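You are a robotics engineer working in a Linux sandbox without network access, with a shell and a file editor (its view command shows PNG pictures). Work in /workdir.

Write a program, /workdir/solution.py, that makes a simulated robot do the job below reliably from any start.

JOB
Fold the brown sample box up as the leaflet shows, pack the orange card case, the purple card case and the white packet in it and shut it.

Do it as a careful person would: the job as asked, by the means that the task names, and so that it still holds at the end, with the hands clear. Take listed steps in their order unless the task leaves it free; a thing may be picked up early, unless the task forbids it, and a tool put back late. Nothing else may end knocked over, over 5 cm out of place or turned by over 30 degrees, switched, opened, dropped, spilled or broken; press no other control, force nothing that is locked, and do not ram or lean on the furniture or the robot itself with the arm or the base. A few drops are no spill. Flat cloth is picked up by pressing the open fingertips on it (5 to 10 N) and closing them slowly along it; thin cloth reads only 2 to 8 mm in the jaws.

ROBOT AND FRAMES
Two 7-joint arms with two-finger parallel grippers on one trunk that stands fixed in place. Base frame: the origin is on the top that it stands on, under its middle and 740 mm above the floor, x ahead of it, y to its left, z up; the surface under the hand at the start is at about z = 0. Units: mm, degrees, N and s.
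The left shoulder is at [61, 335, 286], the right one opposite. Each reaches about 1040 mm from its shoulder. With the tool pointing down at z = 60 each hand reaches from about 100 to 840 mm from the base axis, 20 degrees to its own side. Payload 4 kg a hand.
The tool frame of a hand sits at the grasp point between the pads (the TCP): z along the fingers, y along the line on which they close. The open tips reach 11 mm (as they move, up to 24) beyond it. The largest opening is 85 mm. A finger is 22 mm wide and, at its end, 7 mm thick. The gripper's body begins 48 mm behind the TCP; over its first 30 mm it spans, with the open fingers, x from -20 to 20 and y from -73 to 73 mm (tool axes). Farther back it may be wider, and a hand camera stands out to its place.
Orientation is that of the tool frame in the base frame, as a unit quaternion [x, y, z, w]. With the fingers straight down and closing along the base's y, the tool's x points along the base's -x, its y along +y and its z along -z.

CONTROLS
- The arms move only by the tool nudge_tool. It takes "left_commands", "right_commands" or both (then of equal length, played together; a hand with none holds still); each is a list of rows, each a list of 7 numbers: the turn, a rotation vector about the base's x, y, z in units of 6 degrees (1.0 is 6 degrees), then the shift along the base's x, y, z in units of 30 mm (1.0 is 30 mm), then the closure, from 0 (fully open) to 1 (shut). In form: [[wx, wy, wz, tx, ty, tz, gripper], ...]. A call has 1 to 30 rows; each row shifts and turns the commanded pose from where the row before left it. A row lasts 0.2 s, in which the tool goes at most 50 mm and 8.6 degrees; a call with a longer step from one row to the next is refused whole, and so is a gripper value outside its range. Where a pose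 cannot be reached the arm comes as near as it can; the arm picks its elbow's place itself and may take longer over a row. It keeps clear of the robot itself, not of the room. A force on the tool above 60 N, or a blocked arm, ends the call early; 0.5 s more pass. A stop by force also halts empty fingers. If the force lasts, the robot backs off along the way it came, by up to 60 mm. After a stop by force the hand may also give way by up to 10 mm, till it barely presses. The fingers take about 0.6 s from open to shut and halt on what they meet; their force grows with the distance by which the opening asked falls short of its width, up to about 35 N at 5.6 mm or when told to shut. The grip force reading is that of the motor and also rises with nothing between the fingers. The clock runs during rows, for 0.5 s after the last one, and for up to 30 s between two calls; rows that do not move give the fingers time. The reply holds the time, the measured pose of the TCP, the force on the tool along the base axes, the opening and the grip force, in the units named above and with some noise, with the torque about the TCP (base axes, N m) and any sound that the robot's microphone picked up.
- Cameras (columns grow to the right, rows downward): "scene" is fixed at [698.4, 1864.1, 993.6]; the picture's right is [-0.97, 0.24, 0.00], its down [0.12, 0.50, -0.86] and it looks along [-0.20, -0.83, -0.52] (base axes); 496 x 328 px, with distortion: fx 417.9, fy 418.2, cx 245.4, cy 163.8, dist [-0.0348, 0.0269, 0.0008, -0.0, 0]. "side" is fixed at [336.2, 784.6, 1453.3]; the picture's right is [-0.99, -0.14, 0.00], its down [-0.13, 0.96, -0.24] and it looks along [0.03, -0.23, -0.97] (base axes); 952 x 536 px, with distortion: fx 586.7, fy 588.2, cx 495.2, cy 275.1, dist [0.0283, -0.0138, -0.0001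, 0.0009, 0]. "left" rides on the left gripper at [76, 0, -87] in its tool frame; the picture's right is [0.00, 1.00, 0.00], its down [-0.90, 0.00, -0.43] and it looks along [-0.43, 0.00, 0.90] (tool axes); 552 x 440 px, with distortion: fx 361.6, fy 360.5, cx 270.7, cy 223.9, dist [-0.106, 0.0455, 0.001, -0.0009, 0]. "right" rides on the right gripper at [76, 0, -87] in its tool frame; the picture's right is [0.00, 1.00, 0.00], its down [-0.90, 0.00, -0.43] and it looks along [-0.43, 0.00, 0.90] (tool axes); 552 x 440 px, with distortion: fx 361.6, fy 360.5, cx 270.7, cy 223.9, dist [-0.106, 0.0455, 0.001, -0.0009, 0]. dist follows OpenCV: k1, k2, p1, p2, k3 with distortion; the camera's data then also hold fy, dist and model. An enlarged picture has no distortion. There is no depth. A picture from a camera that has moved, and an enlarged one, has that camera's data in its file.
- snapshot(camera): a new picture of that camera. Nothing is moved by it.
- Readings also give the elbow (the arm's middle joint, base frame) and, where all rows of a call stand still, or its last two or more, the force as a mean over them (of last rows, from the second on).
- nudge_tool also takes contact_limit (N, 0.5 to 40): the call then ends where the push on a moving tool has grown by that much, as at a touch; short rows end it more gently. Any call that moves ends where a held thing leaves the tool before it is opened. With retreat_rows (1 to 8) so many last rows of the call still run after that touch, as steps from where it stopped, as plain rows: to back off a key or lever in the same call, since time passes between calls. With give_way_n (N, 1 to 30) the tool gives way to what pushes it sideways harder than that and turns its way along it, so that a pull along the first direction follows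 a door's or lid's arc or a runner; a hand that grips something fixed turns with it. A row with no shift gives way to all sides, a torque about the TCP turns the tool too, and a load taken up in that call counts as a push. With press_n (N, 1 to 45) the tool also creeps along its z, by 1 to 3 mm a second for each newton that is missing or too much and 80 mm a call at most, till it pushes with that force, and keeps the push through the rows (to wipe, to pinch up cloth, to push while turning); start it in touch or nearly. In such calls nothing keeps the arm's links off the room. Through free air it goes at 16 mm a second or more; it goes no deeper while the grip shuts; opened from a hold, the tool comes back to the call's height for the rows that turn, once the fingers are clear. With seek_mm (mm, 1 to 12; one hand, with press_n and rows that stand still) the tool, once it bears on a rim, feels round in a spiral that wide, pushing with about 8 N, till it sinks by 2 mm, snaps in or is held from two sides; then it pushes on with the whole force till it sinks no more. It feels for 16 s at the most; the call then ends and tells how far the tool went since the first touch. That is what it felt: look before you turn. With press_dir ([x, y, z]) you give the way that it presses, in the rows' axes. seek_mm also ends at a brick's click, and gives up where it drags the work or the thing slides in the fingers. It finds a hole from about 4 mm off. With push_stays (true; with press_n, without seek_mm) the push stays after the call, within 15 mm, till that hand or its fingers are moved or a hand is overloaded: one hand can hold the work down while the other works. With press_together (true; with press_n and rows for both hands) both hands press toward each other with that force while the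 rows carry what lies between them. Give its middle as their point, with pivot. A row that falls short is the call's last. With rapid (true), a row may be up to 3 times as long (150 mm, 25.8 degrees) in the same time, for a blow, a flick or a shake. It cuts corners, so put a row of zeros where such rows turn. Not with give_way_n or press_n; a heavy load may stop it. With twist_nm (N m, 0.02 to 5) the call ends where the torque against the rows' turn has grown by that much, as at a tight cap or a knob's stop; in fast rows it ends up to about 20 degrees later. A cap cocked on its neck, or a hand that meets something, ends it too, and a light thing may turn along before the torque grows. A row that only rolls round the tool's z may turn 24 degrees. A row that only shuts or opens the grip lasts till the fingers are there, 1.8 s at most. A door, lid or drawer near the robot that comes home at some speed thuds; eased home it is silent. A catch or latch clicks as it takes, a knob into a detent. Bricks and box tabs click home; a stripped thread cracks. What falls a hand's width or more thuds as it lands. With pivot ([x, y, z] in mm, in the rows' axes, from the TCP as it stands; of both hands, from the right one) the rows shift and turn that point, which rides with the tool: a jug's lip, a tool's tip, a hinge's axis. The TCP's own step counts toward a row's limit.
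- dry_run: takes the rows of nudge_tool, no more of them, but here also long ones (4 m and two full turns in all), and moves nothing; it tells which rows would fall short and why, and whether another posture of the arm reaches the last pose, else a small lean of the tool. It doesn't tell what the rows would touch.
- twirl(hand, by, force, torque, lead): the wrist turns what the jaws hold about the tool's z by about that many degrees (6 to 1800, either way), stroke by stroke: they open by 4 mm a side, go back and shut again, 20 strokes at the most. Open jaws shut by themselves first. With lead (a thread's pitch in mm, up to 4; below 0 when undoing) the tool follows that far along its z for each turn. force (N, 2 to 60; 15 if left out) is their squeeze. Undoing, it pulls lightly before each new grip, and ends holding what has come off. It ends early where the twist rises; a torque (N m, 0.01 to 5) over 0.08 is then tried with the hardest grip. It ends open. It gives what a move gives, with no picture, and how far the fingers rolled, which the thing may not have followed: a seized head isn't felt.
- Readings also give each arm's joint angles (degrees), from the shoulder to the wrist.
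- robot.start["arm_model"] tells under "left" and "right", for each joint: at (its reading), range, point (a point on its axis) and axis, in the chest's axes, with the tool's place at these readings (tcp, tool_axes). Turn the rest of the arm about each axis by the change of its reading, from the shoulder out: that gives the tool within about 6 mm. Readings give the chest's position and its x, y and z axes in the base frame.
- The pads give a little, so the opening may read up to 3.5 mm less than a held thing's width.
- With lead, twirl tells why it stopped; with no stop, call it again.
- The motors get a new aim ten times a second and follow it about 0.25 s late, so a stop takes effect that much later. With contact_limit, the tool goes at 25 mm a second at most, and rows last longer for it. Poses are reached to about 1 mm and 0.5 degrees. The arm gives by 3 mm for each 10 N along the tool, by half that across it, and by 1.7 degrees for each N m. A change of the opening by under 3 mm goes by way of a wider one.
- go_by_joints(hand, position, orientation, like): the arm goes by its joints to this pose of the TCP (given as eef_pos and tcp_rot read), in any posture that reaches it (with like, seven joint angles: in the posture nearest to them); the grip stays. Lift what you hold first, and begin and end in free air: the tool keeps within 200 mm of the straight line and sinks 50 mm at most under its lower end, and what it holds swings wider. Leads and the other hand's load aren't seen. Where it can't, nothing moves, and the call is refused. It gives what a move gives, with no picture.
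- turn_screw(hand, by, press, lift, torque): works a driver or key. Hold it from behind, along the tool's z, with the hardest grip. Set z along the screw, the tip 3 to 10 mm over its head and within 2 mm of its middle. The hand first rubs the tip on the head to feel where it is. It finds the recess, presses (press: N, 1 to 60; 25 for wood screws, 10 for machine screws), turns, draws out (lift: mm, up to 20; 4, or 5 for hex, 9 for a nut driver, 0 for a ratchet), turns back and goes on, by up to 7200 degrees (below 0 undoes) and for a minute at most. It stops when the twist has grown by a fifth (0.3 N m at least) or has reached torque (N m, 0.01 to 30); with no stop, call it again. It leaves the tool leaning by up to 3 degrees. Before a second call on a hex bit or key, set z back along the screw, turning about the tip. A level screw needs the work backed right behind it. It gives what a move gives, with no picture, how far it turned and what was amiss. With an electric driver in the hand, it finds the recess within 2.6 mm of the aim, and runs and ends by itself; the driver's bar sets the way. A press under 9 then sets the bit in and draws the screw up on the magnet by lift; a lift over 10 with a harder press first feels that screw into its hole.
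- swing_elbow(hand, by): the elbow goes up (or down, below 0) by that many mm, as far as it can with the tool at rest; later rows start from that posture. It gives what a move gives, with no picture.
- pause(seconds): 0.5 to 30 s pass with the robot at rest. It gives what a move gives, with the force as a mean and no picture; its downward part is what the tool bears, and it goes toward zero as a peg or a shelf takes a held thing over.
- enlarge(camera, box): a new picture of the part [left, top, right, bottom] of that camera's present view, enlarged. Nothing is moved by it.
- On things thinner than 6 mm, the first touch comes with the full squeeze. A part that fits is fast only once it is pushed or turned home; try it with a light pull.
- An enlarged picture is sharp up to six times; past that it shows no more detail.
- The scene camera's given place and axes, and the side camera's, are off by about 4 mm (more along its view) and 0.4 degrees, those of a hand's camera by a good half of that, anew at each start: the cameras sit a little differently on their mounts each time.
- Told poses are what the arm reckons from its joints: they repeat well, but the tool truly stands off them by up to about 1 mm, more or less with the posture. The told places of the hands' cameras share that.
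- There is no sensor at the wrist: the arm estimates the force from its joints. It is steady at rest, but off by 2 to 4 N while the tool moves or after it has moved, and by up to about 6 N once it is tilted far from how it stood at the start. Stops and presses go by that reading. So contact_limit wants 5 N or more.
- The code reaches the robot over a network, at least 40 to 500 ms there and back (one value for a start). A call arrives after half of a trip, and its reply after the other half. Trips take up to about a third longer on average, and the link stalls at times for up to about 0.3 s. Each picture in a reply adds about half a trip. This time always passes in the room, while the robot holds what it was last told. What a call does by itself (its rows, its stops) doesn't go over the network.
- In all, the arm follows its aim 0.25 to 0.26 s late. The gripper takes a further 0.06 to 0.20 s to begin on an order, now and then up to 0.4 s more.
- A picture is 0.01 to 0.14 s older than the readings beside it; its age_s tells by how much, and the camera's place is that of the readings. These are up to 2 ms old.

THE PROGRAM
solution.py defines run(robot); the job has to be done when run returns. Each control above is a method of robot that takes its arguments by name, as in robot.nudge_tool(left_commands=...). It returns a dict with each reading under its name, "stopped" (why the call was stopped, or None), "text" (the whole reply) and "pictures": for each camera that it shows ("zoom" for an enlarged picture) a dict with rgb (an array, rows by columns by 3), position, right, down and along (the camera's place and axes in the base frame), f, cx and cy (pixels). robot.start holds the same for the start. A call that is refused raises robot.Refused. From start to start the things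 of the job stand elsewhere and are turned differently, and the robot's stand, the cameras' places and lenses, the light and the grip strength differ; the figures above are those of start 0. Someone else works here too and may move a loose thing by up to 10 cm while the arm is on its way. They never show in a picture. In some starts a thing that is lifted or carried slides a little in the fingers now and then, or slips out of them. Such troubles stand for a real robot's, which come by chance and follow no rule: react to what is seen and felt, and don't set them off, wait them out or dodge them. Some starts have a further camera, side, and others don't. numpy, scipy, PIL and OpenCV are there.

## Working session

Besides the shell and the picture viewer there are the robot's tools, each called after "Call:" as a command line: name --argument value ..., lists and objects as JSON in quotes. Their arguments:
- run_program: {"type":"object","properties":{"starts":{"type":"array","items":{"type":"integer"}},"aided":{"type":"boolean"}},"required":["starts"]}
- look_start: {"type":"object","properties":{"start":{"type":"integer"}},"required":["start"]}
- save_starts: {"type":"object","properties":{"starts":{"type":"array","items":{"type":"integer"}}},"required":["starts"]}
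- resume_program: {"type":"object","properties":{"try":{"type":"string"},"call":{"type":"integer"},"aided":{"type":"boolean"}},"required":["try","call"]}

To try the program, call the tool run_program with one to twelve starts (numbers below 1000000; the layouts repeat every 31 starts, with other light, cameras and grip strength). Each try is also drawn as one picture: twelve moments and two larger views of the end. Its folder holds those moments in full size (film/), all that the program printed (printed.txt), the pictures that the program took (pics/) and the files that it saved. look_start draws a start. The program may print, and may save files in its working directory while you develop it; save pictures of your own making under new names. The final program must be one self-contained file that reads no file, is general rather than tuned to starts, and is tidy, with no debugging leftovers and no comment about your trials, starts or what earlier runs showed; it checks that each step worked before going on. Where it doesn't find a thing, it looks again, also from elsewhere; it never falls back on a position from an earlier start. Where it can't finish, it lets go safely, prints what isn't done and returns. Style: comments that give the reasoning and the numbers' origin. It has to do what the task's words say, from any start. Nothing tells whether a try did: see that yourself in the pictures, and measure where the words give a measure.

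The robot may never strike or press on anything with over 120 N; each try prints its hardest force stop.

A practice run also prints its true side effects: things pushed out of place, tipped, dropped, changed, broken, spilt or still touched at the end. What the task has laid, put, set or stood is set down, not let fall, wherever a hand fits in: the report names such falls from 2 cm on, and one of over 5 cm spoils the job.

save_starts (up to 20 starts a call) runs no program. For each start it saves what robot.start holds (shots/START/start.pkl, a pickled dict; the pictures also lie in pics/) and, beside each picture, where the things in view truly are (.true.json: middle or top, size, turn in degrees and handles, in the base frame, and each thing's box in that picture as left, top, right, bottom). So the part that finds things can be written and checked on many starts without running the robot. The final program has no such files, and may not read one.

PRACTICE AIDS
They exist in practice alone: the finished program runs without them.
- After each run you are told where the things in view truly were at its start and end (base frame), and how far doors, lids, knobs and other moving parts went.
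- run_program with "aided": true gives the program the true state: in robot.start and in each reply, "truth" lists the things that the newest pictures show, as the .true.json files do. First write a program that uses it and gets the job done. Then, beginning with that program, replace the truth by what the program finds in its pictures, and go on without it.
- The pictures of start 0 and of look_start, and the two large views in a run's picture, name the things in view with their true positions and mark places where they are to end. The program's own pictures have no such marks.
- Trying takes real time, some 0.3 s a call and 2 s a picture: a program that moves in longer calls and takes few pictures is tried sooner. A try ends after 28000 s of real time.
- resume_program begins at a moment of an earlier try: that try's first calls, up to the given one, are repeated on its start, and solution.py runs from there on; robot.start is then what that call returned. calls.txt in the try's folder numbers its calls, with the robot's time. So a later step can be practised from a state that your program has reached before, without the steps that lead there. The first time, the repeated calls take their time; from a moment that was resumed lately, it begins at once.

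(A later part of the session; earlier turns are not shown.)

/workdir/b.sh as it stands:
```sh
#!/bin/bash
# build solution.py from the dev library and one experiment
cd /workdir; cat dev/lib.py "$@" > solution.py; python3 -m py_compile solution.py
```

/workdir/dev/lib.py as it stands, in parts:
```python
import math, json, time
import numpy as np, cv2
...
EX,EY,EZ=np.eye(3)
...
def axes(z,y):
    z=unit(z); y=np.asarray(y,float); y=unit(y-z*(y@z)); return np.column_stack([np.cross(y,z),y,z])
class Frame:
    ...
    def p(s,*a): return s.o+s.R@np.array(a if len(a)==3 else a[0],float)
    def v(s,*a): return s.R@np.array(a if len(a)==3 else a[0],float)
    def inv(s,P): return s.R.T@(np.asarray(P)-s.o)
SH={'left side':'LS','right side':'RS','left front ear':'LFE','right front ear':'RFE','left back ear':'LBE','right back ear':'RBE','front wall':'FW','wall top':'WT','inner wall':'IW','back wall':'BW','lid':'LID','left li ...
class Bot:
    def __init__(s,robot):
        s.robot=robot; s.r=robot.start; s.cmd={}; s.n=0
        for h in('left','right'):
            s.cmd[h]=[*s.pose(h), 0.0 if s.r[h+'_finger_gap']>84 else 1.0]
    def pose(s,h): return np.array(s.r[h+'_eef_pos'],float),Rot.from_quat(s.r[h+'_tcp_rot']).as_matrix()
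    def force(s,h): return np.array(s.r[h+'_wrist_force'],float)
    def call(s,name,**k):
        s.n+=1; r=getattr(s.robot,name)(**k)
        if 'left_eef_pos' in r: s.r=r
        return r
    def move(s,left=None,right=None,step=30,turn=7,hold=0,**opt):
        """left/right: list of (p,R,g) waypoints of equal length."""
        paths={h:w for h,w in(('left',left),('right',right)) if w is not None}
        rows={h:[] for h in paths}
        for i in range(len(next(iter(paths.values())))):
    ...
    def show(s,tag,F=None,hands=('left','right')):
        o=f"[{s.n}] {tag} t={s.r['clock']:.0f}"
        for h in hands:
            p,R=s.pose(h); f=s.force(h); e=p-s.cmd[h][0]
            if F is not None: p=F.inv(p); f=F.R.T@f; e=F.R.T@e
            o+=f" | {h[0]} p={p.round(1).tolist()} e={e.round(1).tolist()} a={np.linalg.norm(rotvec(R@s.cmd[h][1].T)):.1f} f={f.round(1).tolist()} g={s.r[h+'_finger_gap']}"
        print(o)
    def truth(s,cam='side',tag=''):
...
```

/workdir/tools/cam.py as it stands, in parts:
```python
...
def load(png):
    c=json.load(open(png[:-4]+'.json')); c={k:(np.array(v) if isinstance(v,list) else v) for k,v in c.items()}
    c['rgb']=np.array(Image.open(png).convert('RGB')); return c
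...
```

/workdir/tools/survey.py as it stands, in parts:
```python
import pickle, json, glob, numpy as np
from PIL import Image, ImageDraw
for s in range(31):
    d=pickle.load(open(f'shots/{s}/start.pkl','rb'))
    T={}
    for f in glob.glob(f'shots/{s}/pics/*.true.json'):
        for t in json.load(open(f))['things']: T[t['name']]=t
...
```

View /workdir/tmp/m.png

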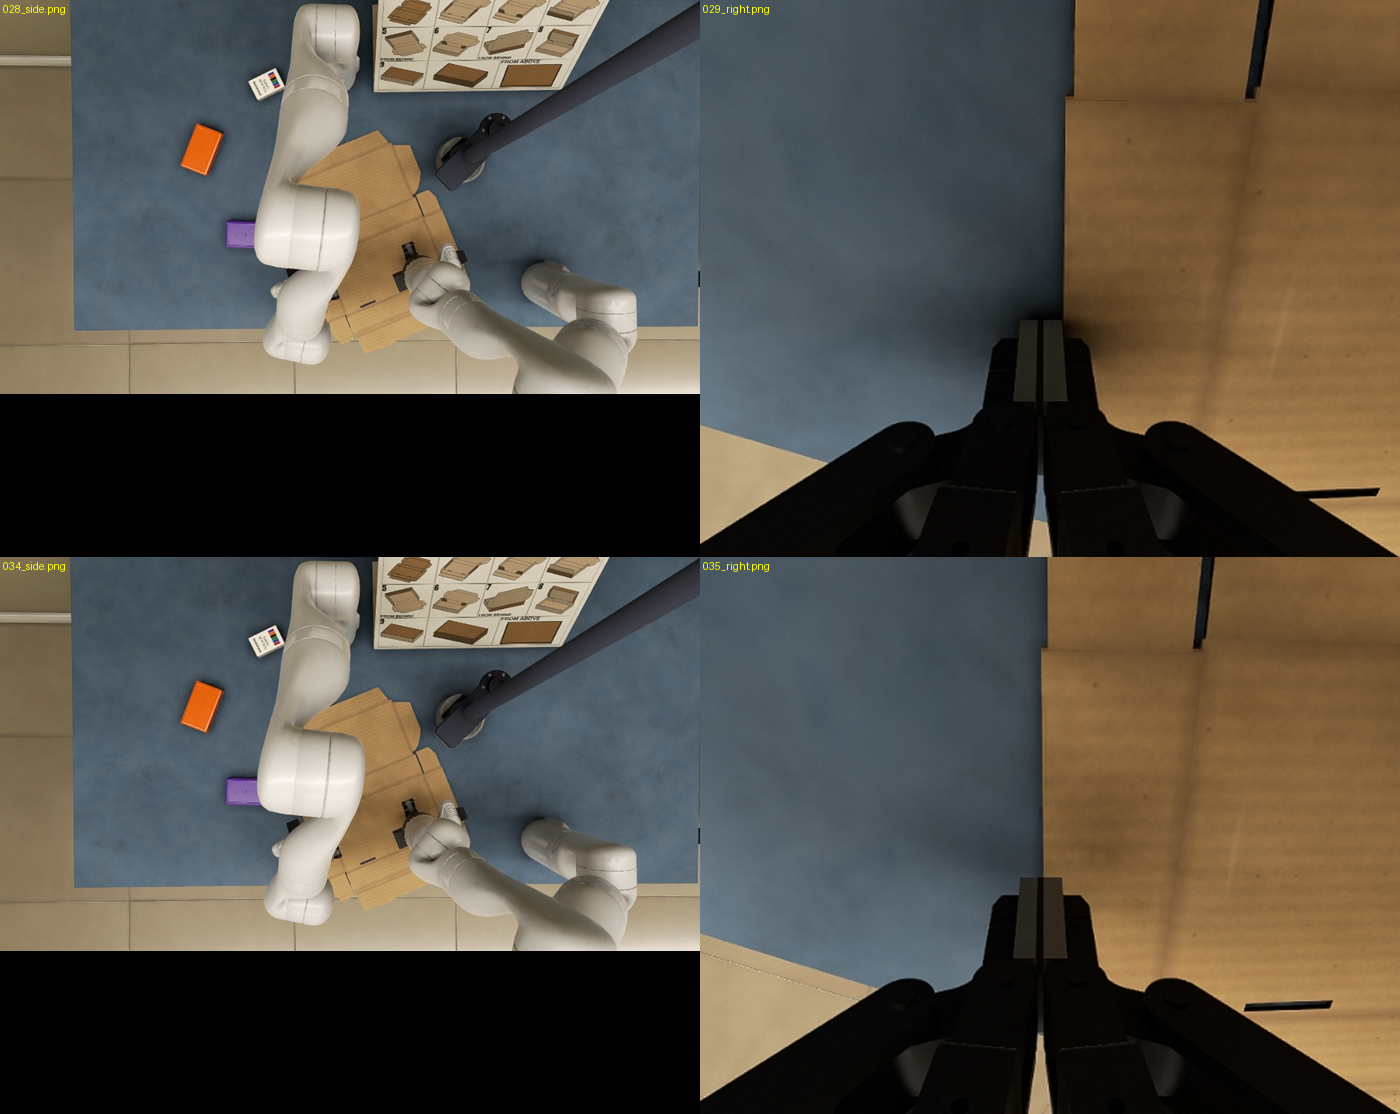

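```bash
cd /workdir; python3 - <<'E'
s=open('dev/lib.py').read()
s=s.replace("""            s.cmd[h]=[*s.pose(h), 0.0 if s.r[h+'_finger_gap']>84 else 1.0]
""","""            s.cmd[h]=[*s.pose(h), 0.0 if s.r[h+'_finger_gap']>84 else 1.0]
        import glob,pickle
        if s.r.get('clock',1)>0:
            key=s.key()
            for f in sorted(glob.glob('/workdir/runs/*/state/'+key+'.pkl'))[-1:]:
                s.n,s.cmd=pickle.load(open(f,'rb')); print('resumed',f)
    def key(s): return '%.1f_%.1f_%.1f'%(s.r['clock'],sum(s.r['left_eef_pos']),sum(s.r['right_eef_pos']))
    def save(s):
        import os,pickle
        os.makedirs('state',exist_ok=True); pickle.dump((s.n,s.cmd),open('state/'+s.key()+'.pkl','wb'))
""")
s=s.replace("""                break
        return r""","""                break
        s.save()
        return r""")
s=s.replace("import math, json, time","""import math, json, time, builtins
def print(*a):
    with open('log.txt','a') as f: builtins.print(*a,file=f)""")
open('dev/lib.py','w').write(s)
E
cat > l.sh <<'E'
#!/bin/bash
d=$(ls -d /workdir/runs/* | tail -1); echo $d; cat $d/log.txt | tail -${1:-60}; tail -8 $d/printed.txt
E
chmod +x l.sh
cat > dev/e1.py <<'E'
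def run(robot):
    b=Bot(robot); F=Frame(283.2,50.1,157.0)
    DOWN=lambda y: axes(-EZ,y)
    Rl=DOWN(F.v(0,-1,0)); Rr=DOWN(F.v(1,0,0))
    r=b.move(left=[(F.p(60,-20,200),Rl,1)],right=[(F.p(-200,0,250)+[0,-200,0],Rr,1)])
    b.move(left=[(F.p(60,-20,35),None,None)],right=[(F.p(-185,0,120),Rr,1)],hold=2); 
    b.move(left=[(F.p(60,-20,21),None,None)],right=[(F.p(-180,0,30),Rr,1)],hold=2);
    b.move(right=[(F.p(-177,0,24),Rr,1)],hold=2); b.show('r near',F)
    for x in (-172,-171,-170,-169):
        b.move(right=[(F.p(x,0,24),None,None)],hold=3); b.show(f'x{x}',F,['right'])
    b.truth()
    for a in (5,10,20,30):
        b.move(right=[(F.p(-121.5-7-40.5*math.cos(math.radians(a)),0,24+45*math.sin(math.radians(a))),None,None)],step=3,hold=2); b.show(f'a{a}',F,['right'])
        b.truth(None)
    b.truth()
    b.call('snapshot',camera='right')
E
./b.sh dev/e1.py
```

```text
(no output)
```

Call:
run_program --starts '[24]' --aided true

```text
start 24: the program ran to its end; ended at 22 s after 15 calls; force stops 0; side effects: samples is still touched; picture: runs/007_start24/film.png
truly, at the start (base frame, mm): brown sample box middle [283.0, 50.0, 2.0], turned 157.0 degrees; orange card case middle [385.0, -416.0, 9.0], turned -66.0 degrees; brown sample box inside top [282.0, 49.0, 3.0], turned 157.0 degrees; purple card case middle [445.0, -213.0, 9.0], turned 43.0 degrees; white packet middle [183.0, -417.0, 10.0], turned -108.0 degrees; brown sample box left front ear middle [453.0, 84.0, 2.0], turned to -0.0 degrees (shut 90.0, open 0.0); brown sample box left side middle [416.0, -6.0, 2.0], turned to 0.0 degrees (shut 90.0, open 0.0); brown sample box left back ear middle [379.0, -92.0, 2.0], turned to 0.0 degrees (shut 90.0, open 0.0);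 brown sample box front wall middle [319.0, 137.0, 2.0], turned to -0.0 degrees (shut 90.0, open 0.0); brown sample box wall top middle [329.0, 161.0, 2.0], turned to -0.0 degrees (shut 90.0, open 0.0); brown sample box inner wall middle [339.0, 184.0, 2.0], turned to -0.0 degrees (shut 90.0, open 0.0); brown sample box left lid wing middle [334.0, -173.0, 2.0], turned to 0.0 degrees (shut 90.0, open 0.0); brown sample box back wall middle [246.0, -37.0, 2.0], turned to -0.0 degrees (shut 90.0, open 0.0)
truly, at the end (base frame, mm): brown sample box middle [283.0, 50.0, 2.0], turned 157.0 degrees; orange card case middle [385.0, -416.0, 9.0], turned -66.0 degrees; brown sample box inside top [282.0, 48.0, 3.0], turned 157.0 degrees; purple card case middle [445.0, -213.0, 9.0], turned 43.0 degrees; white packet middle [183.0, -417.0, 10.0], turned -108.0 degrees; brown sample box left side middle [415.0, -6.0, 2.0], turned to 0.0 degrees (shut 90.0, open 0.0); brown sample box right side middle [150.0, 106.0, 2.0], turned to 0.0 degrees (shut 90.0, open 0.0); brown sample box front wall middle [319.0, 137.0, 2.0], turned to 0.0 degrees (shut 90.0, open 0.0); brown sample box left back ear middle [379.0, -92.0, 2.0], turned to 0.0 degrees (shut 90.0, open 0.0); brown sample box left front ear middle [453.0, 83.0, 2.0], turned to 0.0 degrees (shut 90.0, open 0.0); brown sample box right front ear middle [187.0, 195.0, 2.0], turned to 0.0 degrees (shut 90.0, open 0.0); brown sample box wall top middle [329.0, 161.0, 2.0], turned to -0.0 degrees (shut 90.0, open 0.0); brown sample box back wall middle [246.0, -37.0, 2.0], turned to 0.0 degrees (shut 90.0, open 0.0); brown sample box inner wall middle [339.0, 184.0, 2.0], turned to -0.0 degrees (shut 90.0, open 0.0); brown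 sample box right back ear middle [114.0, 19.0, 2.0], turned to 0.0 degrees (shut 90.0, open 0.0); brown sample box left lid wing middle [334.0, -174.0, 2.0], turned to -0.0 degrees (shut 90.0, open 0.0)
truly, parts that move: brown sample box left front ear turns from 90 (shut) to 0 (open) degrees: -0 at the start, -0 to -0 on the way, 0 at the end; brown sample box left side turns from 90 (shut) to 0 (open) degrees: 0 at the start, 0 to 8.7 on the way, 0 at the end; brown sample box left back ear turns from 90 (shut) to 0 (open) degrees: 0 at the start, 0 to 0 on the way, 0 at the end; brown sample box front wall turns from 90 (shut) to 0 (open) degrees: -0 at the start, -0 to -0 on the way, 0 at the end; brown sample box wall top turns from 90 (shut) to 0 (open) degrees: -0 at the start, -0 to -0 on the way, -0 at the end; brown sample box inner wall turns from 90 (shut) to 0 (open) degrees: -0 at the start, -0 to -0 on the way, -0 at the end; brown sample box left lid wing turns from 90 (shut) to 0 (open) degrees: 0 at the start, 0 to 0 on the way, -0 at the end; brown sample box back wall turns from 90 (shut) to 0 (open) degrees: -0 at the start, -0 to -0 on the way, 0 at the end
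```

```bash
cd /workdir; ./l.sh
```

```text
/workdir/runs/007_start24
[4] r near t=9 | l p=[59.8, -20.8, 26.4] e=[-0.2, -0.8, 5.4] a=0.2 f=[2.4, 0.3, 14.3] g=0.0 | r p=[-177.8, 0.1, 24.3] e=[-0.8, 0.1, 0.3] a=0.2 f=[-1.2, -0.2, 1.1] g=0.0
[5] x-172 t=11 | r p=[-172.9, -0.5, 24.4] e=[-0.9, -0.5, 0.4] a=0.2 f=[0.4, -0.2, 0.6] g=0.0
[6] x-171 t=12 | r p=[-172.4, -0.4, 24.3] e=[-1.4, -0.4, 0.3] a=0.2 f=[-1.5, -0.3, 0.2] g=0.0
[7] x-170 t=14 | r p=[-171.9, -0.4, 24.5] e=[-1.9, -0.4, 0.5] a=0.1 f=[-3.7, -0.8, 0.1] g=0.0
[8] x-169 t=15 | r p=[-171.9, -0.4, 24.5] e=[-2.9, -0.4, 0.5] a=0.1 f=[-3.5, -0.9, -0.1] g=0.0
[9] truth : box [283.0, 50.0, 2.0] y157.0 t0 LS=0 RS=0 LFE=0 RFE=0 LBE=0 RBE=0 FW=0 WT=-0 IW=-0 BW=0 LW=-0
[10] a5 t=17 | r p=[-171.9, -0.3, 27.5] e=[-3.0, -0.3, -0.4] a=0.1 f=[-3.5, -1.4, -1.5] g=0.0
[10] truth : box [283.0, 50.0, 2.0] y157.0 t0 LS=4 RS=0 LFE=0 RFE=0 LBE=0 RBE=0 FW=0 WT=-0 IW=-0 BW=0 LW=-0
[11] a10 t=18 | r p=[-171.1, 0.2, 31.1] e=[-2.7, 0.2, -0.7] a=0.3 f=[-4.2, -1.4, -2.2] g=0.0
[11] truth : box [283.0, 50.0, 2.0] y157.0 t0 LS=9 RS=0 LFE=0 RFE=0 LBE=0 RBE=0 FW=0 WT=-0 IW=-0 BW=0 LW=-0
[12] a20 t=20 | r p=[-167.1, 0.0, 39.2] e=[-0.5, 0.0, -0.2] a=0.3 f=[-0.6, -1.2, 0.1] g=0.0
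[12] truth : box [283.0, 50.0, 2.0] y157.0 t0 LS=0 RS=0 LFE=0 RFE=0 LBE=0 RBE=0 FW=0 WT=-0 IW=-0 BW=0 LW=-0
[13] a30 t=22 | r p=[-164.6, 0.1, 46.4] e=[-1.0, 0.1, -0.1] a=0.3 f=[-1.1, -1.7, -1.4] g=0.0
[13] truth : box [283.0, 50.0, 2.0] y157.0 t0 LS=0 RS=0 LFE=0 RFE=0 LBE=0 RBE=0 FW=0 WT=-0 IW=-0 BW=0 LW=-0
[14] truth : box [283.0, 50.0, 2.0] y157.0 t0 LS=0 RS=0 LFE=0 RFE=0 LBE=0 RBE=0 FW=0 WT=-0 IW=-0 BW=0 LW=-0
```

```bash
cd /workdir; cat > dev/e2.py <<'E'
def run(robot):
    b=Bot(robot); F=Frame(283.2,50.1,157.0)
    Rr=axes(-EZ,F.v(1,0,0))
    def at(a,r,dz=-1.2):
        a=math.radians(a)
        return F.p(-121.5-6.3-r*math.cos(a)+dz*math.sin(a),0,23.4+1.5+r*math.sin(a)+dz*math.cos(a))
    b.move(left=[(F.p(60,-20,19),None,None)],right=[(F.p(-177,0,23.5),Rr,1)],hold=1)
    for top in (20,35,50,70,90):
        b.move(right=[(at(0,41),None,None)],step=4,hold=1); b.show('pre',F,['right'])
        b.move(right=[(at(a,41),None,None) for a in np.arange(5,top+1,5)],hold=2); b.show(f'a{top}',F,['right'])
        b.truth(None)
        b.call('pause',seconds=2); b.truth(None,'2s later')
        b.move(right=[(at(top,60),None,None),(F.p(-195,0,90),None,None)],hold=3)
        T=b.truth(None,'released')
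        if T['brown sample box left side']['now']>3: break
        b.move(right=[(F.p(-177,0,30),None,None),(F.p(-177,0,23.5),None,None)],hold=1)
    b.truth()
    b.call('snapshot',camera='right')
E
./b.sh dev/e2.py
```

```text
(no output)
```

Call:
resume_program --try "runs/007_start24" --call 9 --aided true

```text
start 24: the program ran to its end; ended at 71 s after 28 calls; force stops 0; side effects: samples is still touched; picture: runs/008_start24/film.png
truly, at the start (base frame, mm): brown sample box middle [283.0, 50.0, 2.0], turned 157.0 degrees; orange card case middle [385.0, -416.0, 9.0], turned -66.0 degrees; brown sample box inside top [282.0, 49.0, 3.0], turned 157.0 degrees; purple card case middle [445.0, -213.0, 9.0], turned 43.0 degrees; white packet middle [183.0, -417.0, 10.0], turned -108.0 degrees; brown sample box left front ear middle [453.0, 84.0, 2.0], turned to -0.0 degrees (shut 90.0, open 0.0); brown sample box left side middle [416.0, -6.0, 2.0], turned to 0.0 degrees (shut 90.0, open 0.0); brown sample box left back ear middle [379.0, -92.0, 2.0], turned to 0.0 degrees (shut 90.0, open 0.0); brown sample box front wall middle [319.0, 137.0, 2.0], turned to -0.0 degrees (shut 90.0, open 0.0); brown sample box wall top middle [329.0, 161.0, 2.0], turned to -0.0 degrees (shut 90.0, open 0.0); brown sample box inner wall middle [339.0, 184.0, 2.0], turned to -0.0 degrees (shut 90.0, open 0.0); brown sample box left lid wing middle [334.0, -173.0, 2.0], turned to 0.0 degrees (shut 90.0, open 0.0); brown sample box back wall middle [246.0, -37.0, 2.0], turned to -0.0 degrees (shut 90.0, open 0.0)
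truly, at the end (base frame, mm): brown sample box middle [283.0, 50.0, 2.0], turned 157.0 degrees; orange card case middle [385.0, -416.0, 9.0], turned -66.0 degrees; brown sample box inside top [282.0, 48.0, 3.0], turned 157.0 degrees; purple card case middle [445.0, -213.0, 9.0], turned 43.0 degrees; white packet middle [183.0, -417.0, 10.0], turned -108.0 degrees; brown sample box left side middle [416.0, -6.0, 2.0], turned to 0.0 degrees (shut 90.0, open 0.0); brown sample box right side middle [150.0, 105.0, 2.0], turned to 0.1 degrees (shut 90.0, open 0.0); brown sample box front wall middle [319.0, 137.0, 2.0], turned to 0.0 degrees (shut 90.0, open 0.0); brown sample box left back ear middle [379.0, -92.0, 2.0], turned to 0.0 degrees (shut 90.0, open 0.0); brown sample box left front ear middle [453.0, 83.0, 2.0], turned to 0.0 degrees (shut 90.0, open 0.0); brown sample box wall top middle [329.0, 161.0, 2.0], turned to -0.0 degrees (shut 90.0, open 0.0); brown sample box back wall middle [246.0, -37.0, 2.0], turned to 0.1 degrees (shut 90.0, open 0.0); brown sample box inner wall middle [339.0, 184.0, 2.0], turned to -0.0 degrees (shut 90.0, open 0.0); brown sample box right back ear middle [114.0, 19.0, 2.0], turned to 0.1 degrees (shut 90.0, open 0.0); brown sample box left lid wing middle [334.0, -174.0, 2.0], turned to -0.0 degrees (shut 90.0, open 0.0); brown sample box lid middle [212.0, -119.0, 2.0], turned to -0.0 degrees (shut 90.0, open 0.0)
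truly, parts that move: brown sample box left front ear turns from 90 (shut) to 0 (open) degrees: -0 at the start, -0 to -0 on the way, 0 at the end; brown sample box left side turns from 90 (shut) to 0 (open) degrees: 0 at the start, 0 to 0.7 on the way, 0 at the end; brown sample box left back ear turns from 90 (shut) to 0 (open) degrees: 0 at the start, 0 to 0 on the way, 0 at the end; brown sample box front wall turns from 90 (shut) to 0 (open) degrees: -0 at the start, -0 to -0 on the way, 0 at the end; brown sample box wall top turns from 90 (shut) to 0 (open) degrees: -0 at the start, -0 to -0 on the way, -0 at the end; brown sample box inner wall turns from 90 (shut) to 0 (open) degrees: -0 at the start, -0 to -0 on the way, -0 at the end; brown sample box left lid wing turns from 90 (shut) to 0 (open) degrees: 0 at the start, 0 to 0 on the way, -0 at the end; brown sample box back wall turns from 90 (shut) to 0 (open) degrees: -0 at the start, -0 to 0.1 on the way, 0.1 at the end
```

```bash
cd /workdir; ./l.sh
```

```text
/workdir/runs/008_start24
[2] pre t=18 | r p=[-171.5, 1.0, 24.1] e=[-2.7, 1.0, 0.4] a=0.4 f=[-6.5, -0.3, -1.0] g=0.0
[3] a20 t=20 | r p=[-164.6, 0.4, 37.8] e=[2.2, 0.4, 0.0] a=0.2 f=[-0.9, -0.8, -0.1] g=0.0
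[3] truth : box [283.0, 50.0, 2.0] y157.0 t0 LS=0 RS=0 LFE=0 RFE=0 LBE=0 RBE=0 FW=0 WT=-0 IW=-0 BW=0 LW=-0
[4] truth 2s later: box [283.0, 50.0, 2.0] y157.0 t0 LS=0 RS=0 LFE=0 RFE=0 LBE=0 RBE=0 FW=0 WT=-0 IW=-0 BW=0 LW=-0
[5] truth released: box [283.0, 50.0, 2.0] y157.0 t0 LS=0 RS=0 LFE=0 RFE=0 LBE=0 RBE=0 FW=0 WT=-0 IW=-0 BW=0 LW=-0
[7] pre t=27 | r p=[-171.6, 0.4, 24.5] e=[-2.8, 0.4, 0.8] a=0.3 f=[-5.7, 0.4, -0.4] g=0.0
[8] a35 t=30 | r p=[-160.3, 0.1, 47.2] e=[1.8, 0.1, -0.2] a=0.2 f=[-0.0, -0.2, -1.3] g=0.0
[8] truth : box [283.0, 50.0, 2.0] y157.0 t0 LS=0 RS=0 LFE=-0 RFE=0 LBE=0 RBE=0 FW=0 WT=-0 IW=-0 BW=0 LW=-0
[9] truth 2s later: box [283.0, 50.0, 2.0] y157.0 t0 LS=0 RS=0 LFE=-0 RFE=0 LBE=0 RBE=0 FW=0 WT=-0 IW=-0 BW=0 LW=-0
[10] truth released: box [283.0, 50.0, 2.0] y157.0 t0 LS=0 RS=0 LFE=-0 RFE=0 LBE=0 RBE=0 FW=0 WT=-0 IW=-0 BW=0 LW=-0
[12] pre t=37 | r p=[-171.5, 0.7, 24.0] e=[-2.7, 0.7, 0.3] a=0.3 f=[-6.4, -0.6, -0.5] g=0.0
[13] a50 t=40 | r p=[-153.1, 0.1, 55.3] e=[2.0, 0.1, -0.2] a=0.3 f=[-2.5, -0.1, -0.4] g=0.0
[13] truth : box [283.0, 50.0, 2.0] y157.0 t0 LS=0 RS=0 LFE=0 RFE=0 LBE=0 RBE=0 FW=0 WT=-0 IW=-0 BW=0 LW=-0
[14] truth 2s later: box [283.0, 50.0, 2.0] y157.0 t0 LS=0 RS=0 LFE=0 RFE=0 LBE=0 RBE=0 FW=0 WT=-0 IW=-0 BW=0 LW=-0
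[15] truth released: box [283.0, 50.0, 2.0] y157.0 t0 LS=0 RS=0 LFE=0 RFE=0 LBE=0 RBE=0 FW=0 WT=-0 IW=-0 BW=0 LW=-0
[17] pre t=48 | r p=[-171.6, 0.4, 24.2] e=[-2.8, 0.4, 0.5] a=0.4 f=[-6.1, 0.5, -1.3] g=0.0
[18] a70 t=52 | r p=[-141.5, 0.0, 63.3] e=[1.5, 0.0, 0.3] a=0.3 f=[-0.4, -1.3, -1.6] g=0.0
[18] truth : box [283.0, 50.0, 2.0] y157.0 t0 LS=0 RS=0 LFE=0 RFE=0 LBE=0 RBE=0 FW=0 WT=-0 IW=-0 BW=0 LW=-0
[19] truth 2s later: box [283.0, 50.0, 2.0] y157.0 t0 LS=0 RS=0 LFE=0 RFE=0 LBE=0 RBE=0 FW=0 WT=-0 IW=-0 BW=0 LW=-0
[20] truth released: box [283.0, 50.0, 2.0] y157.0 t0 LS=0 RS=0 LFE=0 RFE=0 LBE=0 RBE=0 FW=0 WT=-0 IW=-0 BW=0 LW=-0
[22] pre t=59 | r p=[-171.8, 0.5, 24.4] e=[-3.0, 0.5, 0.7] a=0.3 f=[-6.9, -0.8, -1.1] g=0.0
[23] a90 t=64 | r p=[-127.9, 0.3, 66.5] e=[1.1, 0.3, 0.6] a=0.2 f=[-1.2, -1.0, -1.0] g=0.0
[23] truth : box [283.0, 50.0, 2.0] y157.0 t0 LS=0 RS=0 LFE=0 RFE=0 LBE=0 RBE=0 FW=0 WT=-0 IW=-0 BW=0 LW=-0
[24] truth 2s later: box [283.0, 50.0, 2.0] y157.0 t0 LS=0 RS=0 LFE=0 RFE=0 LBE=0 RBE=0 FW=0 WT=-0 IW=-0 BW=0 LW=-0
[25] truth released: box [283.0, 50.0, 2.0] y157.0 t0 LS=0 RS=0 LFE=0 RFE=0 LBE=0 RBE=0 FW=0 WT=-0 IW=-0 BW=0 LW=-0
[27] truth : box [283.0, 50.0, 2.0] y157.0 t0 LS=0 RS=0 LFE=0 RFE=0 LBE=0 RBE=0 FW=0 WT=-0 IW=-0 BW=0 LW=-0
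```

```bash
cd /workdir; cat > dev/e3.py <<'E'
def run(robot):
    b=Bot(robot); F=Frame(283.0,49.8,157.0)
    Rl=axes(-EZ,F.v(0,-1,0)); R0=axes(-EZ,F.v(1,0,0))
    b.move(left=[(F.p(60,-20,200),Rl,1)],right=[(F.p(-200,0,250)+[0,-200,0],R0,1)])
    b.move(left=[(F.p(60,-20,35),None,None)],right=[(F.p(-185,0,120),R0,1)],hold=2); 
    b.move(left=[(F.p(60,-20,19),None,None)],right=[(F.p(-180,0,40),R0,1)],hold=2);
    b.truth()
    def trial(name,R,tipv,g,pre,step,z0=0.3):
        # tipv: the finger's lower edge that meets the card, tool axes
        def at(a,r):
            a=math.radians(a); dz=z0-1.5
            return F.p(-121.5-r*math.cos(a)+dz*math.sin(a),0,1.5+r*math.sin(a)+dz*math.cos(a))-R@np.array(tipv)
        b.move(right=[(at(0,56)+[0,0,60],None,None),(at(0,56)+[0,0,60],R,g),(at(0,52)+[0,0,8],None,None)],hold=1)
        b.move(right=[(at(0,50),None,None),(at(0,45-pre),None,None)],step=4,hold=2)
        f=F.R.T@b.force('right'); p,Rm=b.pose('right'); tip=F.inv(p+Rm@np.array(tipv))
        o=f'{name} pre={pre} step={step}: f={f.round(1)} tip={tip.round(1)} ->'
        for a in (3,6,10,15,20,30):
            b.move(right=[(at(a,45-pre),None,None)],step=step)
            T={t['name']:t for t in b.r['truth']}; now=T['brown sample box left side']['now']
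            o+=f" {a}:{now:.1f}({(F.R.T@b.force('right'))[[0,2]].round(1)})"
            if now<1: break
        b.move(right=[(at(a,60),None,None)],hold=1)
        T={t['name']:t for t in b.r['truth']}
        print(o,'rel',T['brown sample box left side']['now'],T['brown sample box']['centre'])
        return T['brown sample box left side']['now']>2
    for pre,step in((2,1),(3,1),(3,4),(5,1),(8,1)):
        if trial('back',R0,[0,6.0,23.4],1,pre,step): return
    R1=axes(-EZ,F.v(0,-1,0))
    s=np.sign(R1[:,0]@F.v(1,0,0))
    for pre,step in((3,1),(5,1),(5,4)):
        if trial('narrow',R1,[11*s,0,23.4],1,pre,step): return
E
./b.sh dev/e3.py
```

```text
(no output)
```

Call:
run_program --starts '[24]' --aided true

```text
start 24: the program ran to its end; ended at 61 s after 41 calls; force stops 0; side effects: samples is still touched; picture: runs/009_start24/film.png
truly, at the start (base frame, mm): brown sample box middle [283.0, 50.0, 2.0], turned 157.0 degrees; orange card case middle [385.0, -416.0, 9.0], turned -66.0 degrees; brown sample box inside top [282.0, 49.0, 3.0], turned 157.0 degrees; purple card case middle [445.0, -213.0, 9.0], turned 43.0 degrees; white packet middle [183.0, -417.0, 10.0], turned -108.0 degrees; brown sample box left front ear middle [453.0, 84.0, 2.0], turned to -0.0 degrees (shut 90.0, open 0.0); brown sample box left side middle [416.0, -6.0, 2.0], turned to 0.0 degrees (shut 90.0, open 0.0); brown sample box left back ear middle [379.0, -92.0, 2.0], turned to 0.0 degrees (shut 90.0, open 0.0); brown sample box front wall middle [319.0, 137.0, 2.0], turned to -0.0 degrees (shut 90.0, open 0.0); brown sample box wall top middle [329.0, 161.0, 2.0], turned to -0.0 degrees (shut 90.0, open 0.0); brown sample box inner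 wall middle [339.0, 184.0, 2.0], turned to -0.0 degrees (shut 90.0, open 0.0); brown sample box left lid wing middle [334.0, -173.0, 2.0], turned to 0.0 degrees (shut 90.0, open 0.0); brown sample box back wall middle [246.0, -37.0, 2.0], turned to -0.0 degrees (shut 90.0, open 0.0)
truly, at the end (base frame, mm): brown sample box middle [282.0, 50.0, 2.0], turned 157.0 degrees; orange card case middle [385.0, -416.0, 9.0], turned -66.0 degrees; brown sample box inside top [281.0, 48.0, 3.0], turned 157.0 degrees; purple card case middle [445.0, -213.0, 9.0], turned 43.0 degrees; white packet middle [183.0, -417.0, 10.0], turned -108.0 degrees; brown sample box left side middle [414.0, -7.0, 4.0], turned to 5.1 degrees (shut 90.0, open 0.0); brown sample box right side middle [149.0, 106.0, 2.0], turned to 0.0 degrees (shut 90.0, open 0.0); brown sample box front wall middle [319.0, 137.0, 2.0], turned to 0.0 degrees (shut 90.0, open 0.0); brown sample box left back ear middle [377.0, -93.0, 4.0], turned to 0.0 degrees (shut 90.0, open 0.0); brown sample box left front ear middle [452.0, 83.0, 4.0], turned to -0.0 degrees (shut 90.0, open 0.0); brown sample box wall top middle [329.0, 160.0, 2.0], turned to -0.0 degrees (shut 90.0, open 0.0); brown sample box back wall middle [245.0, -37.0, 2.0], turned to 0.0 degrees (shut 90.0, open 0.0); brown sample box inner wall middle [339.0, 184.0, 2.0], turned to -0.0 degrees (shut 90.0, open 0.0); brown sample box right back ear middle [113.0, 20.0, 2.0], turned to 0.0 degrees (shut 90.0, open 0.0); brown sample box left lid wing middle [332.0, -174.0, 2.0], turned to -0.0 degrees (shut 90.0, open 0.0); brown sample box lid middle [210.0, -119.0, 2.0], turned to -0.0 degrees (shut 90.0, open 0.0)
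truly, parts that move: brown sample box left front ear turns from 90 (shut) to 0 (open) degrees: -0 at the start, -0 to -0 on the way, -0 at the end; brown sample box left side turns from 90 (shut) to 0 (open) degrees: 0 at the start, 0 to 23.1 on the way, 5.1 at the end; brown sample box left back ear turns from 90 (shut) to 0 (open) degrees: 0 at the start, 0 to 0 on the way, 0 at the end; brown sample box front wall turns from 90 (shut) to 0 (open) degrees: -0 at the start, -0 to -0 on the way, 0 at the end; brown sample box wall top turns from 90 (shut) to 0 (open) degrees: -0 at the start, -0 to -0 on the way, -0 at the end; brown sample box inner wall turns from 90 (shut) to 0 (open) degrees: -0 at the start, -0 to -0 on the way, -0 at the end; brown sample box left lid wing turns from 90 (shut) to 0 (open) degrees: 0 at the start, 0 to 0 on the way, -0 at the end; brown sample box back wall turns from 90 (shut) to 0 (open) degrees: -0 at the start, -0 to -0 on the way, 0 at the end
```

```bash
cd /workdir; ./l.sh
```

```text
/workdir/runs/009_start24
[4] truth : box [283.0, 50.0, 2.0] y157.0 t0 LS=0 RS=0 LFE=0 RFE=0 LBE=0 RBE=0 FW=0 WT=-0 IW=-0 BW=0 LW=-0
back pre=2 step=1: f=[-3.9  0.8 -0.5] tip=[-166.     0.2    0.5] -> 3:1.7([-4.2 -1.6]) 6:3.6([-4.5 -2.4]) 10:0.3([-0.5 -1.1]) rel 0.3 [283.0, 50.0, 2.0]
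back pre=3 step=1: f=[-4.6 -1.3  1.7] tip=[-166.2   -0.3    0.5] -> 3:1.5([-4.5 -0.7]) 6:3.7([-4.1 -1.6]) 10:7.5([-3.7 -2.3]) 15:0.0([ 0.4 -1. ]) rel 0.0 [283.0, 50.0, 2.0]
back pre=3 step=4: f=[-4.2  1.   0.9] tip=[-166.4   -0.3    0.3] -> 3:1.1([-4.5 -1.7]) 6:3.4([-4.2 -2.3]) 10:6.5([-5.6 -3. ]) 15:0.0([-1.2 -1.1]) rel 0.0 [283.0, 50.0, 2.0]
back pre=5 step=1: f=[-6.6 -1.1  0.8] tip=[-166.1   -0.5    0.3] -> 3:1.1([-6.6 -1.1]) 6:4.0([-6.7 -1.5]) 10:7.2([-6.6 -1.9]) 15:11.0([-6.6 -3.3]) 20:0.0([-0.6 -1.6]) rel 0.0 [282.0, 50.0, 2.0]
back pre=8 step=1: f=[-10.4   0.2  -0.1] tip=[-165.4   -0.9    0.2] -> 3:1.6([-10.  -2.]) 6:3.4([-10.   -1.9]) 10:7.1([-9.8 -2.1]) 15:11.5([-9.5 -2.2]) 20:14.6([-9.7 -2.6]) 30:23.1([-9.2 -2.5]) rel 5.1 [282.0, 50.0, 2.0]
```

```bash
cd /workdir; cat >> dev/lib.py <<'E'
    def ang(s,k):
        for t in s.r.get('truth',[]):
            if SH.get(t['name'][17:])==k: return t['now']
        return float('nan')
def cs(a): return math.cos(math.radians(a)),math.sin(math.radians(a))
E
cat > dev/e4.py <<'E'
def run(robot):
    b=Bot(robot); F=Frame(282.0,49.8,157.0)
    R0=axes(-EZ,F.v(1,0,0))
    tip=R0@np.array([0,6.0,23.4])
    def P(x,z): return (F.p(x,0,z)-tip,None,None)
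    b.move(left=[(F.p(60,-20,17),None,None)])
    b.move(right=[P(-175,15),P(-175,2)])
    def arc(a,r=45,pre=0): 
        c,s=cs(a); return P(-121.5-r*c+pre*c,1.0+r*s-pre*s*0.4)
    b.move(right=[P(-168,3.5),arc(5,pre=9)],step=4,hold=1); b.show('pre',F)
    for a in (15,30,45):
        b.move(right=[arc(a-10,pre=9),arc(a-5,pre=9),arc(a,pre=9)]); b.show(f"{a} {b.ang('LS')}",F,['right'])
    b.move(right=[arc(45,r=60)],hold=2); print('rel',b.ang('LS'))
    b.move(right=[P(-180,8)])
    for a in (60,75,90,105,120,135,150):
        c,s=cs(a)
        if a<90: way=[P(-121.5-45*cs(q)[0]-1.5,45*cs(q)[1]-12) for q in range(30,a+1,5)]
        else: way=[P(-121.5-45*cs(q)[0]-1.5,45*cs(q)[1]-12) for q in range(60,91,5)]+[P(-121.5-33*cs(q)[0]-1.5,33*cs(q)[1]+1.5) for q in range(95,a+1,5)]
        b.move(right=way,hold=3); b.show(f"{a} {b.ang('LS')}",F,['right'])
        if a==90: b.call('pause',seconds=10); b.show(f"10s {b.ang('LS')}",F,['right'])
        b.move(right=way[::-1]+[P(-170,20)],hold=2); b.show(f"rel {b.ang('LS')}",F,['right'])
        if a==105: b.call('pause',seconds=10); b.show(f"10s {b.ang('LS')}",F,['right'])
    b.truth()
    b.call('snapshot',camera='right')
E
./b.sh dev/e4.py
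```

```text
(no output)
```

Call:
resume_program --try "runs/009_start24" --call 41 --aided true

```text
start 24: the program ran to its end; ended at 143 s after 26 calls; force stops 0; side effects: samples is still touched; picture: runs/010_start24/film.png
truly, at the start (base frame, mm): brown sample box middle [283.0, 50.0, 2.0], turned 157.0 degrees; orange card case middle [385.0, -416.0, 9.0], turned -66.0 degrees; brown sample box inside top [282.0, 49.0, 3.0], turned 157.0 degrees; purple card case middle [445.0, -213.0, 9.0], turned 43.0 degrees; white packet middle [183.0, -417.0, 10.0], turned -108.0 degrees; brown sample box left front ear middle [453.0, 84.0, 2.0], turned to -0.0 degrees (shut 90.0, open 0.0); brown sample box left side middle [416.0, -6.0, 2.0], turned to 0.0 degrees (shut 90.0, open 0.0); brown sample box left back ear middle [379.0, -92.0, 2.0], turned to 0.0 degrees (shut 90.0, open 0.0); brown sample box front wall middle [319.0, 137.0, 2.0], turned to -0.0 degrees (shut 90.0, open 0.0); brown sample box wall top middle [329.0, 161.0, 2.0], turned to -0.0 degrees (shut 90.0, open 0.0); brown sample box inner wall middle [339.0, 184.0, 2.0], turned to -0.0 degrees (shut 90.0, open 0.0); brown sample box left lid wing middle [334.0, -173.0, 2.0], turned to 0.0 degrees (shut 90.0, open 0.0); brown sample box back wall middle [246.0, -37.0, 2.0], turned to -0.0 degrees (shut 90.0, open 0.0)
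truly, at the end (base frame, mm): brown sample box middle [282.0, 49.0, 2.0], turned 157.0 degrees; orange card case middle [385.0, -416.0, 9.0], turned -66.0 degrees; brown sample box inside top [281.0, 48.0, 3.0], turned 157.0 degrees; purple card case middle [445.0, -213.0, 9.0], turned 43.0 degrees; white packet middle [183.0, -417.0, 10.0], turned -108.0 degrees; brown sample box left side middle [414.0, -7.0, 6.0], turned to 10.3 degrees (shut 90.0, open 0.0); brown sample box right side middle [149.0, 106.0, 2.0], turned to 0.1 degrees (shut 90.0, open 0.0); brown sample box front wall middle [319.0, 136.0, 2.0], turned to 0.0 degrees (shut 90.0, open 0.0); brown sample box left back ear middle [377.0, -93.0, 6.0], turned to 0.0 degrees (shut 90.0, open 0.0); brown sample box left front ear middle [452.0, 82.0, 6.0], turned to -0.0 degrees (shut 90.0, open 0.0); brown sample box right front ear middle [188.0, 195.0, 2.0], turned to 0.0 degrees (shut 90.0, open 0.0); brown sample box wall top middle [329.0, 160.0, 2.0], turned to -0.0 degrees (shut 90.0, open 0.0); brown sample box back wall middle [245.0, -37.0, 2.0], turned to 0.1 degrees (shut 90.0, open 0.0); brown sample box inner wall middle [339.0, 183.0, 2.0], turned to -0.0 degrees (shut 90.0, open 0.0); brown sample box right back ear middle [113.0, 20.0, 2.0], turned to 0.1 degrees (shut 90.0, open 0.0); brown sample box left lid wing middle [332.0, -174.0, 2.0], turned to -0.0 degrees (shut 90.0, open 0.0)
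truly, parts that move: brown sample box left front ear turns from 90 (shut) to 0 (open) degrees: -0 at the start, -0 to -0 on the way, -0 at the end; brown sample box left side turns from 90 (shut) to 0 (open) degrees: 0 at the start, 0 to 29.8 on the way, 10.3 at the end; brown sample box left back ear turns from 90 (shut) to 0 (open) degrees: 0 at the start, 0 to 0 on the way, 0 at the end; brown sample box front wall turns from 90 (shut) to 0 (open) degrees: -0 at the start, -0 to -0 on the way, 0 at the end; brown sample box wall top turns from 90 (shut) to 0 (open) degrees: -0 at the start, -0 to -0 on the way, -0 at the end; brown sample box inner wall turns from 90 (shut) to 0 (open) degrees: -0 at the start, -0 to -0 on the way, -0 at the end; brown sample box left lid wing turns from 90 (shut) to 0 (open) degrees: 0 at the start, 0 to 0 on the way, -0 at the end; brown sample box back wall turns from 90 (shut) to 0 (open) degrees: -0 at the start, -0 to 0.1 on the way, 0.1 at the end
```

```bash
cd /workdir; ./l.sh
```

```text
/workdir/runs/010_start24
[3] pre t=64 | l p=[59.8, -19.7, 26.0] e=[-0.2, 0.3, 9.0] a=0.3 f=[6.5, -1.2, 41.5] g=0.0 | r p=[-170.6, -0.3, 30.2] e=[-7.2, -0.3, 2.2] a=0.8 f=[-10.2, -1.7, -1.0] g=0.0
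[4] 15 17.5 t=66 | r p=[-169.2, -0.1, 36.7] e=[-6.9, -0.1, 1.6] a=0.8 f=[-10.1, -2.9, -1.1] g=0.0
[5] 30 29.8 t=67 | r p=[-165.1, -0.3, 46.5] e=[-6.4, -0.3, 1.4] a=0.8 f=[-8.6, -1.8, -1.2] g=0.0
[6] 45 11.0 t=68 | r p=[-153.3, -1.1, 53.7] e=[-0.3, -1.1, 0.0] a=0.1 f=[-0.7, -2.2, -0.4] g=0.0
rel 11.0
[9] 60 10.3 t=73 | r p=[-151.7, 0.1, 50.6] e=[-0.2, 0.1, 0.2] a=0.0 f=[-1.4, -1.8, 0.4] g=0.0
[10] rel 10.3 t=76 | r p=[-176.2, 0.2, 43.6] e=[-0.2, 0.2, 0.2] a=0.0 f=[0.3, -0.5, -0.4] g=0.0
[11] 75 10.3 t=79 | r p=[-141.3, -0.4, 55.2] e=[-0.6, -0.4, 0.3] a=0.0 f=[0.2, -1.1, 0.4] g=0.0
[12] rel 10.3 t=82 | r p=[-175.6, 0.2, 44.1] e=[0.4, 0.2, 0.7] a=0.0 f=[-1.4, -1.1, -1.4] g=0.0
[13] 90 10.3 t=85 | r p=[-129.1, -1.0, 56.9] e=[-0.1, -1.0, 0.5] a=0.0 f=[-0.0, -1.2, -0.7] g=0.0
[14] 10s 10.3 t=95 | r p=[-129.2, -1.0, 56.9] e=[-0.2, -1.0, 0.5] a=0.0 f=[0.2, -1.8, -1.2] g=0.0
[15] rel 10.3 t=98 | r p=[-176.1, -0.3, 43.7] e=[-0.1, -0.3, 0.3] a=0.0 f=[-1.1, -0.2, -0.4] g=0.0
[16] 105 10.3 t=101 | r p=[-120.4, -0.7, 57.1] e=[0.1, -0.7, 0.3] a=0.0 f=[-0.7, -2.2, 0.2] g=0.0
[17] rel 10.3 t=105 | r p=[-176.2, -0.2, 43.5] e=[-0.2, -0.2, 0.1] a=0.0 f=[0.3, -1.7, 0.3] g=0.0
[18] 10s 10.3 t=115 | r p=[-176.1, -0.2, 43.7] e=[-0.1, -0.2, 0.3] a=0.0 f=[0.0, -1.4, 0.5] g=0.0
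[19] 120 10.3 t=119 | r p=[-112.9, -0.4, 53.6] e=[-0.4, -0.4, 0.1] a=0.0 f=[-1.5, -1.4, 0.3] g=0.0
[20] rel 10.3 t=123 | r p=[-176.0, -0.6, 43.8] e=[0.0, -0.6, 0.4] a=0.0 f=[-0.5, -0.9, 0.4] g=0.0
[21] 135 10.3 t=127 | r p=[-105.9, -0.1, 48.3] e=[-0.2, -0.1, 0.1] a=0.0 f=[-1.1, -1.5, -0.6] g=0.0
[22] rel 10.3 t=132 | r p=[-176.4, -0.3, 43.4] e=[-0.4, -0.3, -0.0] a=0.0 f=[0.5, -1.1, -1.9] g=0.0
[23] 150 10.3 t=137 | r p=[-100.5, -0.8, 41.8] e=[-0.0, -0.8, 0.4] a=0.0 f=[-1.5, -1.1, 1.2] g=0.0
[24] rel 10.3 t=142 | r p=[-176.3, -0.5, 43.7] e=[-0.3, -0.5, 0.3] a=0.0 f=[0.4, -0.8, 0.1] g=0.0
[25] truth : box [282.0, 49.0, 2.0] y157.0 t0 LS=10 RS=0 LFE=-0 RFE=0 LBE=0 RBE=0 FW=0 WT=-0 IW=-0 BW=0 LW=-0
```

```bash
cd /workdir; ls runs/009_start24 runs/009_start24/state | tail -12; ls runs/010_start24/state | sort -n| head -3; tail -3 runs/009_start24/calls.txt; sed -n 39,44p runs/010_start24/calls.txt; head -3 runs/010_start24/log.txt; cat runs/010_start24/pics/000_side.json | head -c 300; ls runs/010_start24/pics
```

```text
48.8_352.8_459.6.pkl
5.8_362.4_551.1.pkl
51.2_352.8_448.3.pkl
52.2_352.8_449.3.pkl
53.3_352.7_451.3.pkl
54.6_352.5_453.0.pkl
56.0_352.4_456.0.pkl
57.5_352.4_457.9.pkl
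59.5_352.4_462.6.pkl
60.6_352.4_482.6.pkl
7.5_353.2_468.6.pkl
9.6_353.2_459.6.pkl
61.5_351.9_483.0.pkl
62.5_351.9_453.4.pkl
64.3_351.9_452.7.pkl
39 57.5 s nudge_tool
40 59.5 s nudge_tool
41 60.6 s nudge_tool
39 57.5 s nudge_tool
40 59.5 s nudge_tool
41 60.6 s nudge_tool
42 61.5 s nudge_tool
43 62.5 s nudge_tool
44 64.3 s nudge_tool
[3] pre t=64 | l p=[59.8, -19.7, 26.0] e=[-0.2, 0.3, 9.0] a=0.3 f=[6.5, -1.2, 41.5] g=0.0 | r p=[-170.6, -0.3, 30.2] e=[-7.2, -0.3, 2.2] a=0.8 f=[-10.2, -1.7, -1.0] g=0.0
[4] 15 17.5 t=66 | r p=[-169.2, -0.1, 36.7] e=[-6.9, -0.1, 1.6] a=0.8 f=[-10.1, -2.9, -1.1] g=0.0
[5] 30 29.8 t=67 | r p=[-165.1, -0.3, 46.5] e=[-6.4, -0.3, 1.4] a=0.8 f=[-8.6, -1.8, -1.2] g=0.0
087_side.json
087_side.png
088_right.json
088_right.pngcat: runs/010_start24/pics/000_side.json: No such file or directory
```

```bash
cd /workdir; python3 - <<'E'
s=open('dev/lib.py').read()
a=s.index("        import glob,pickle"); e=s.index("    def pose(s,h)")
s=s[:a]+'''        import pickle
        if RESUME: s.n,s.cmd=pickle.loads(RESUME)
    def save(s):
        import os,pickle
        os.makedirs('state',exist_ok=True); pickle.dump((s.n,s.cmd),open('state/%d.pkl'%s.n,'wb'))
'''+s[e:]
s=s.replace("""        if 'left_eef_pos' in r: s.r=r
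""","""        if 'left_eef_pos' in r: s.r=r
        s.save()
        for l in r['text'].splitlines():
            if any(w in l for w in('sound','heard','click','thud','short')): print('   TEXT',s.n,l)
""")
open('dev/lib.py','w').write(s)
E
cat > b.sh <<'E'
#!/bin/bash
# build solution.py from the dev library and one experiment: b.sh exp.py [run call]
cd /workdir
python3 - "$@" <<'P'
import sys,glob
st=None
if len(sys.argv)>2: st=open(glob.glob(f'runs/{int(sys.argv[2]):03d}_*')[0]+f'/state/{sys.argv[3]}.pkl','rb').read()
open('solution.py','w').write(f'RESUME={st!r}\n'+open('dev/lib.py').read()+open(sys.argv[1]).read())
P
python3 -m py_compile solution.py
E
cat > dev/e4.py <<'E'
def run(robot):
    b=Bot(robot); F=Frame(283.0,49.8,157.0)
    Rl=axes(-EZ,F.v(0,-1,0)); R0=axes(-EZ,F.v(1,0,0))
    b.move(left=[(F.p(60,-20,200),Rl,1)],right=[(F.p(-200,0,250)+[0,-200,0],R0,1)])
    b.move(left=[(F.p(60,-20,35),None,None)],right=[(F.p(-185,0,120),R0,1)],hold=2); 
    b.move(left=[(F.p(60,-20,15),None,None)],right=[(F.p(-180,0,30),R0,1)],step=10,hold=2);
    b.truth()
    R=R0
    def P(x,z): return (F.p(x,0,z)-R@np.array([0,6.0,23.4]),R,None)
    def arc(a,pre): 
        c,s=cs(a); return P(-121.5-45*c+pre*c/1.35-1.0*s,0.2+45*s-pre*s/3.0)
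    b.move(right=[P(-172,0),arc(0,15)],step=4,hold=1); b.show('pre',F)
    for a in (15,30,45):
        b.move(right=[arc(a-10,15),arc(a-5,15),arc(a,15)]); b.show(f"{a} {b.ang('LS')}",F,['right'])
    b.move(right=[P(-175,45)],hold=2); print('rel',b.ang('LS'))
    b.move(right=[P(-172,3)])
    first=True
    for a in (60,75,90,105,120,135,150):
        c,s=cs(a)
        if a<90: way=[P(-121.5-45*cs(q)[0]-1.5,45*cs(q)[1]-14) for q in range(25,a+1,5)]
        else: way=[P(-121.5-45*cs(q)[0]-1.5,45*cs(q)[1]-14) for q in range(50,91,10)]+[P(-121.5-31*cs(q)[0]-1.5,31*cs(q)[1]+1.5) for q in range(95,a+1,5)]
        b.move(right=way,hold=3); b.show(f"{a} {b.ang('LS')}",F,['right'])
        if a==90: b.call('pause',seconds=10); b.show(f"10s {b.ang('LS')}",F,['right'])
        b.move(right=way[::-2]+[P(-170,20)],hold=2); b.show(f"rel {b.ang('LS')}",F,['right'])
        if a==105: b.call('pause',seconds=10); b.show(f"10s {b.ang('LS')}",F,['right'])
    b.truth()
    b.call('snapshot',camera='right')
E
./b.sh dev/e4.py
```

```text
(no output)
```

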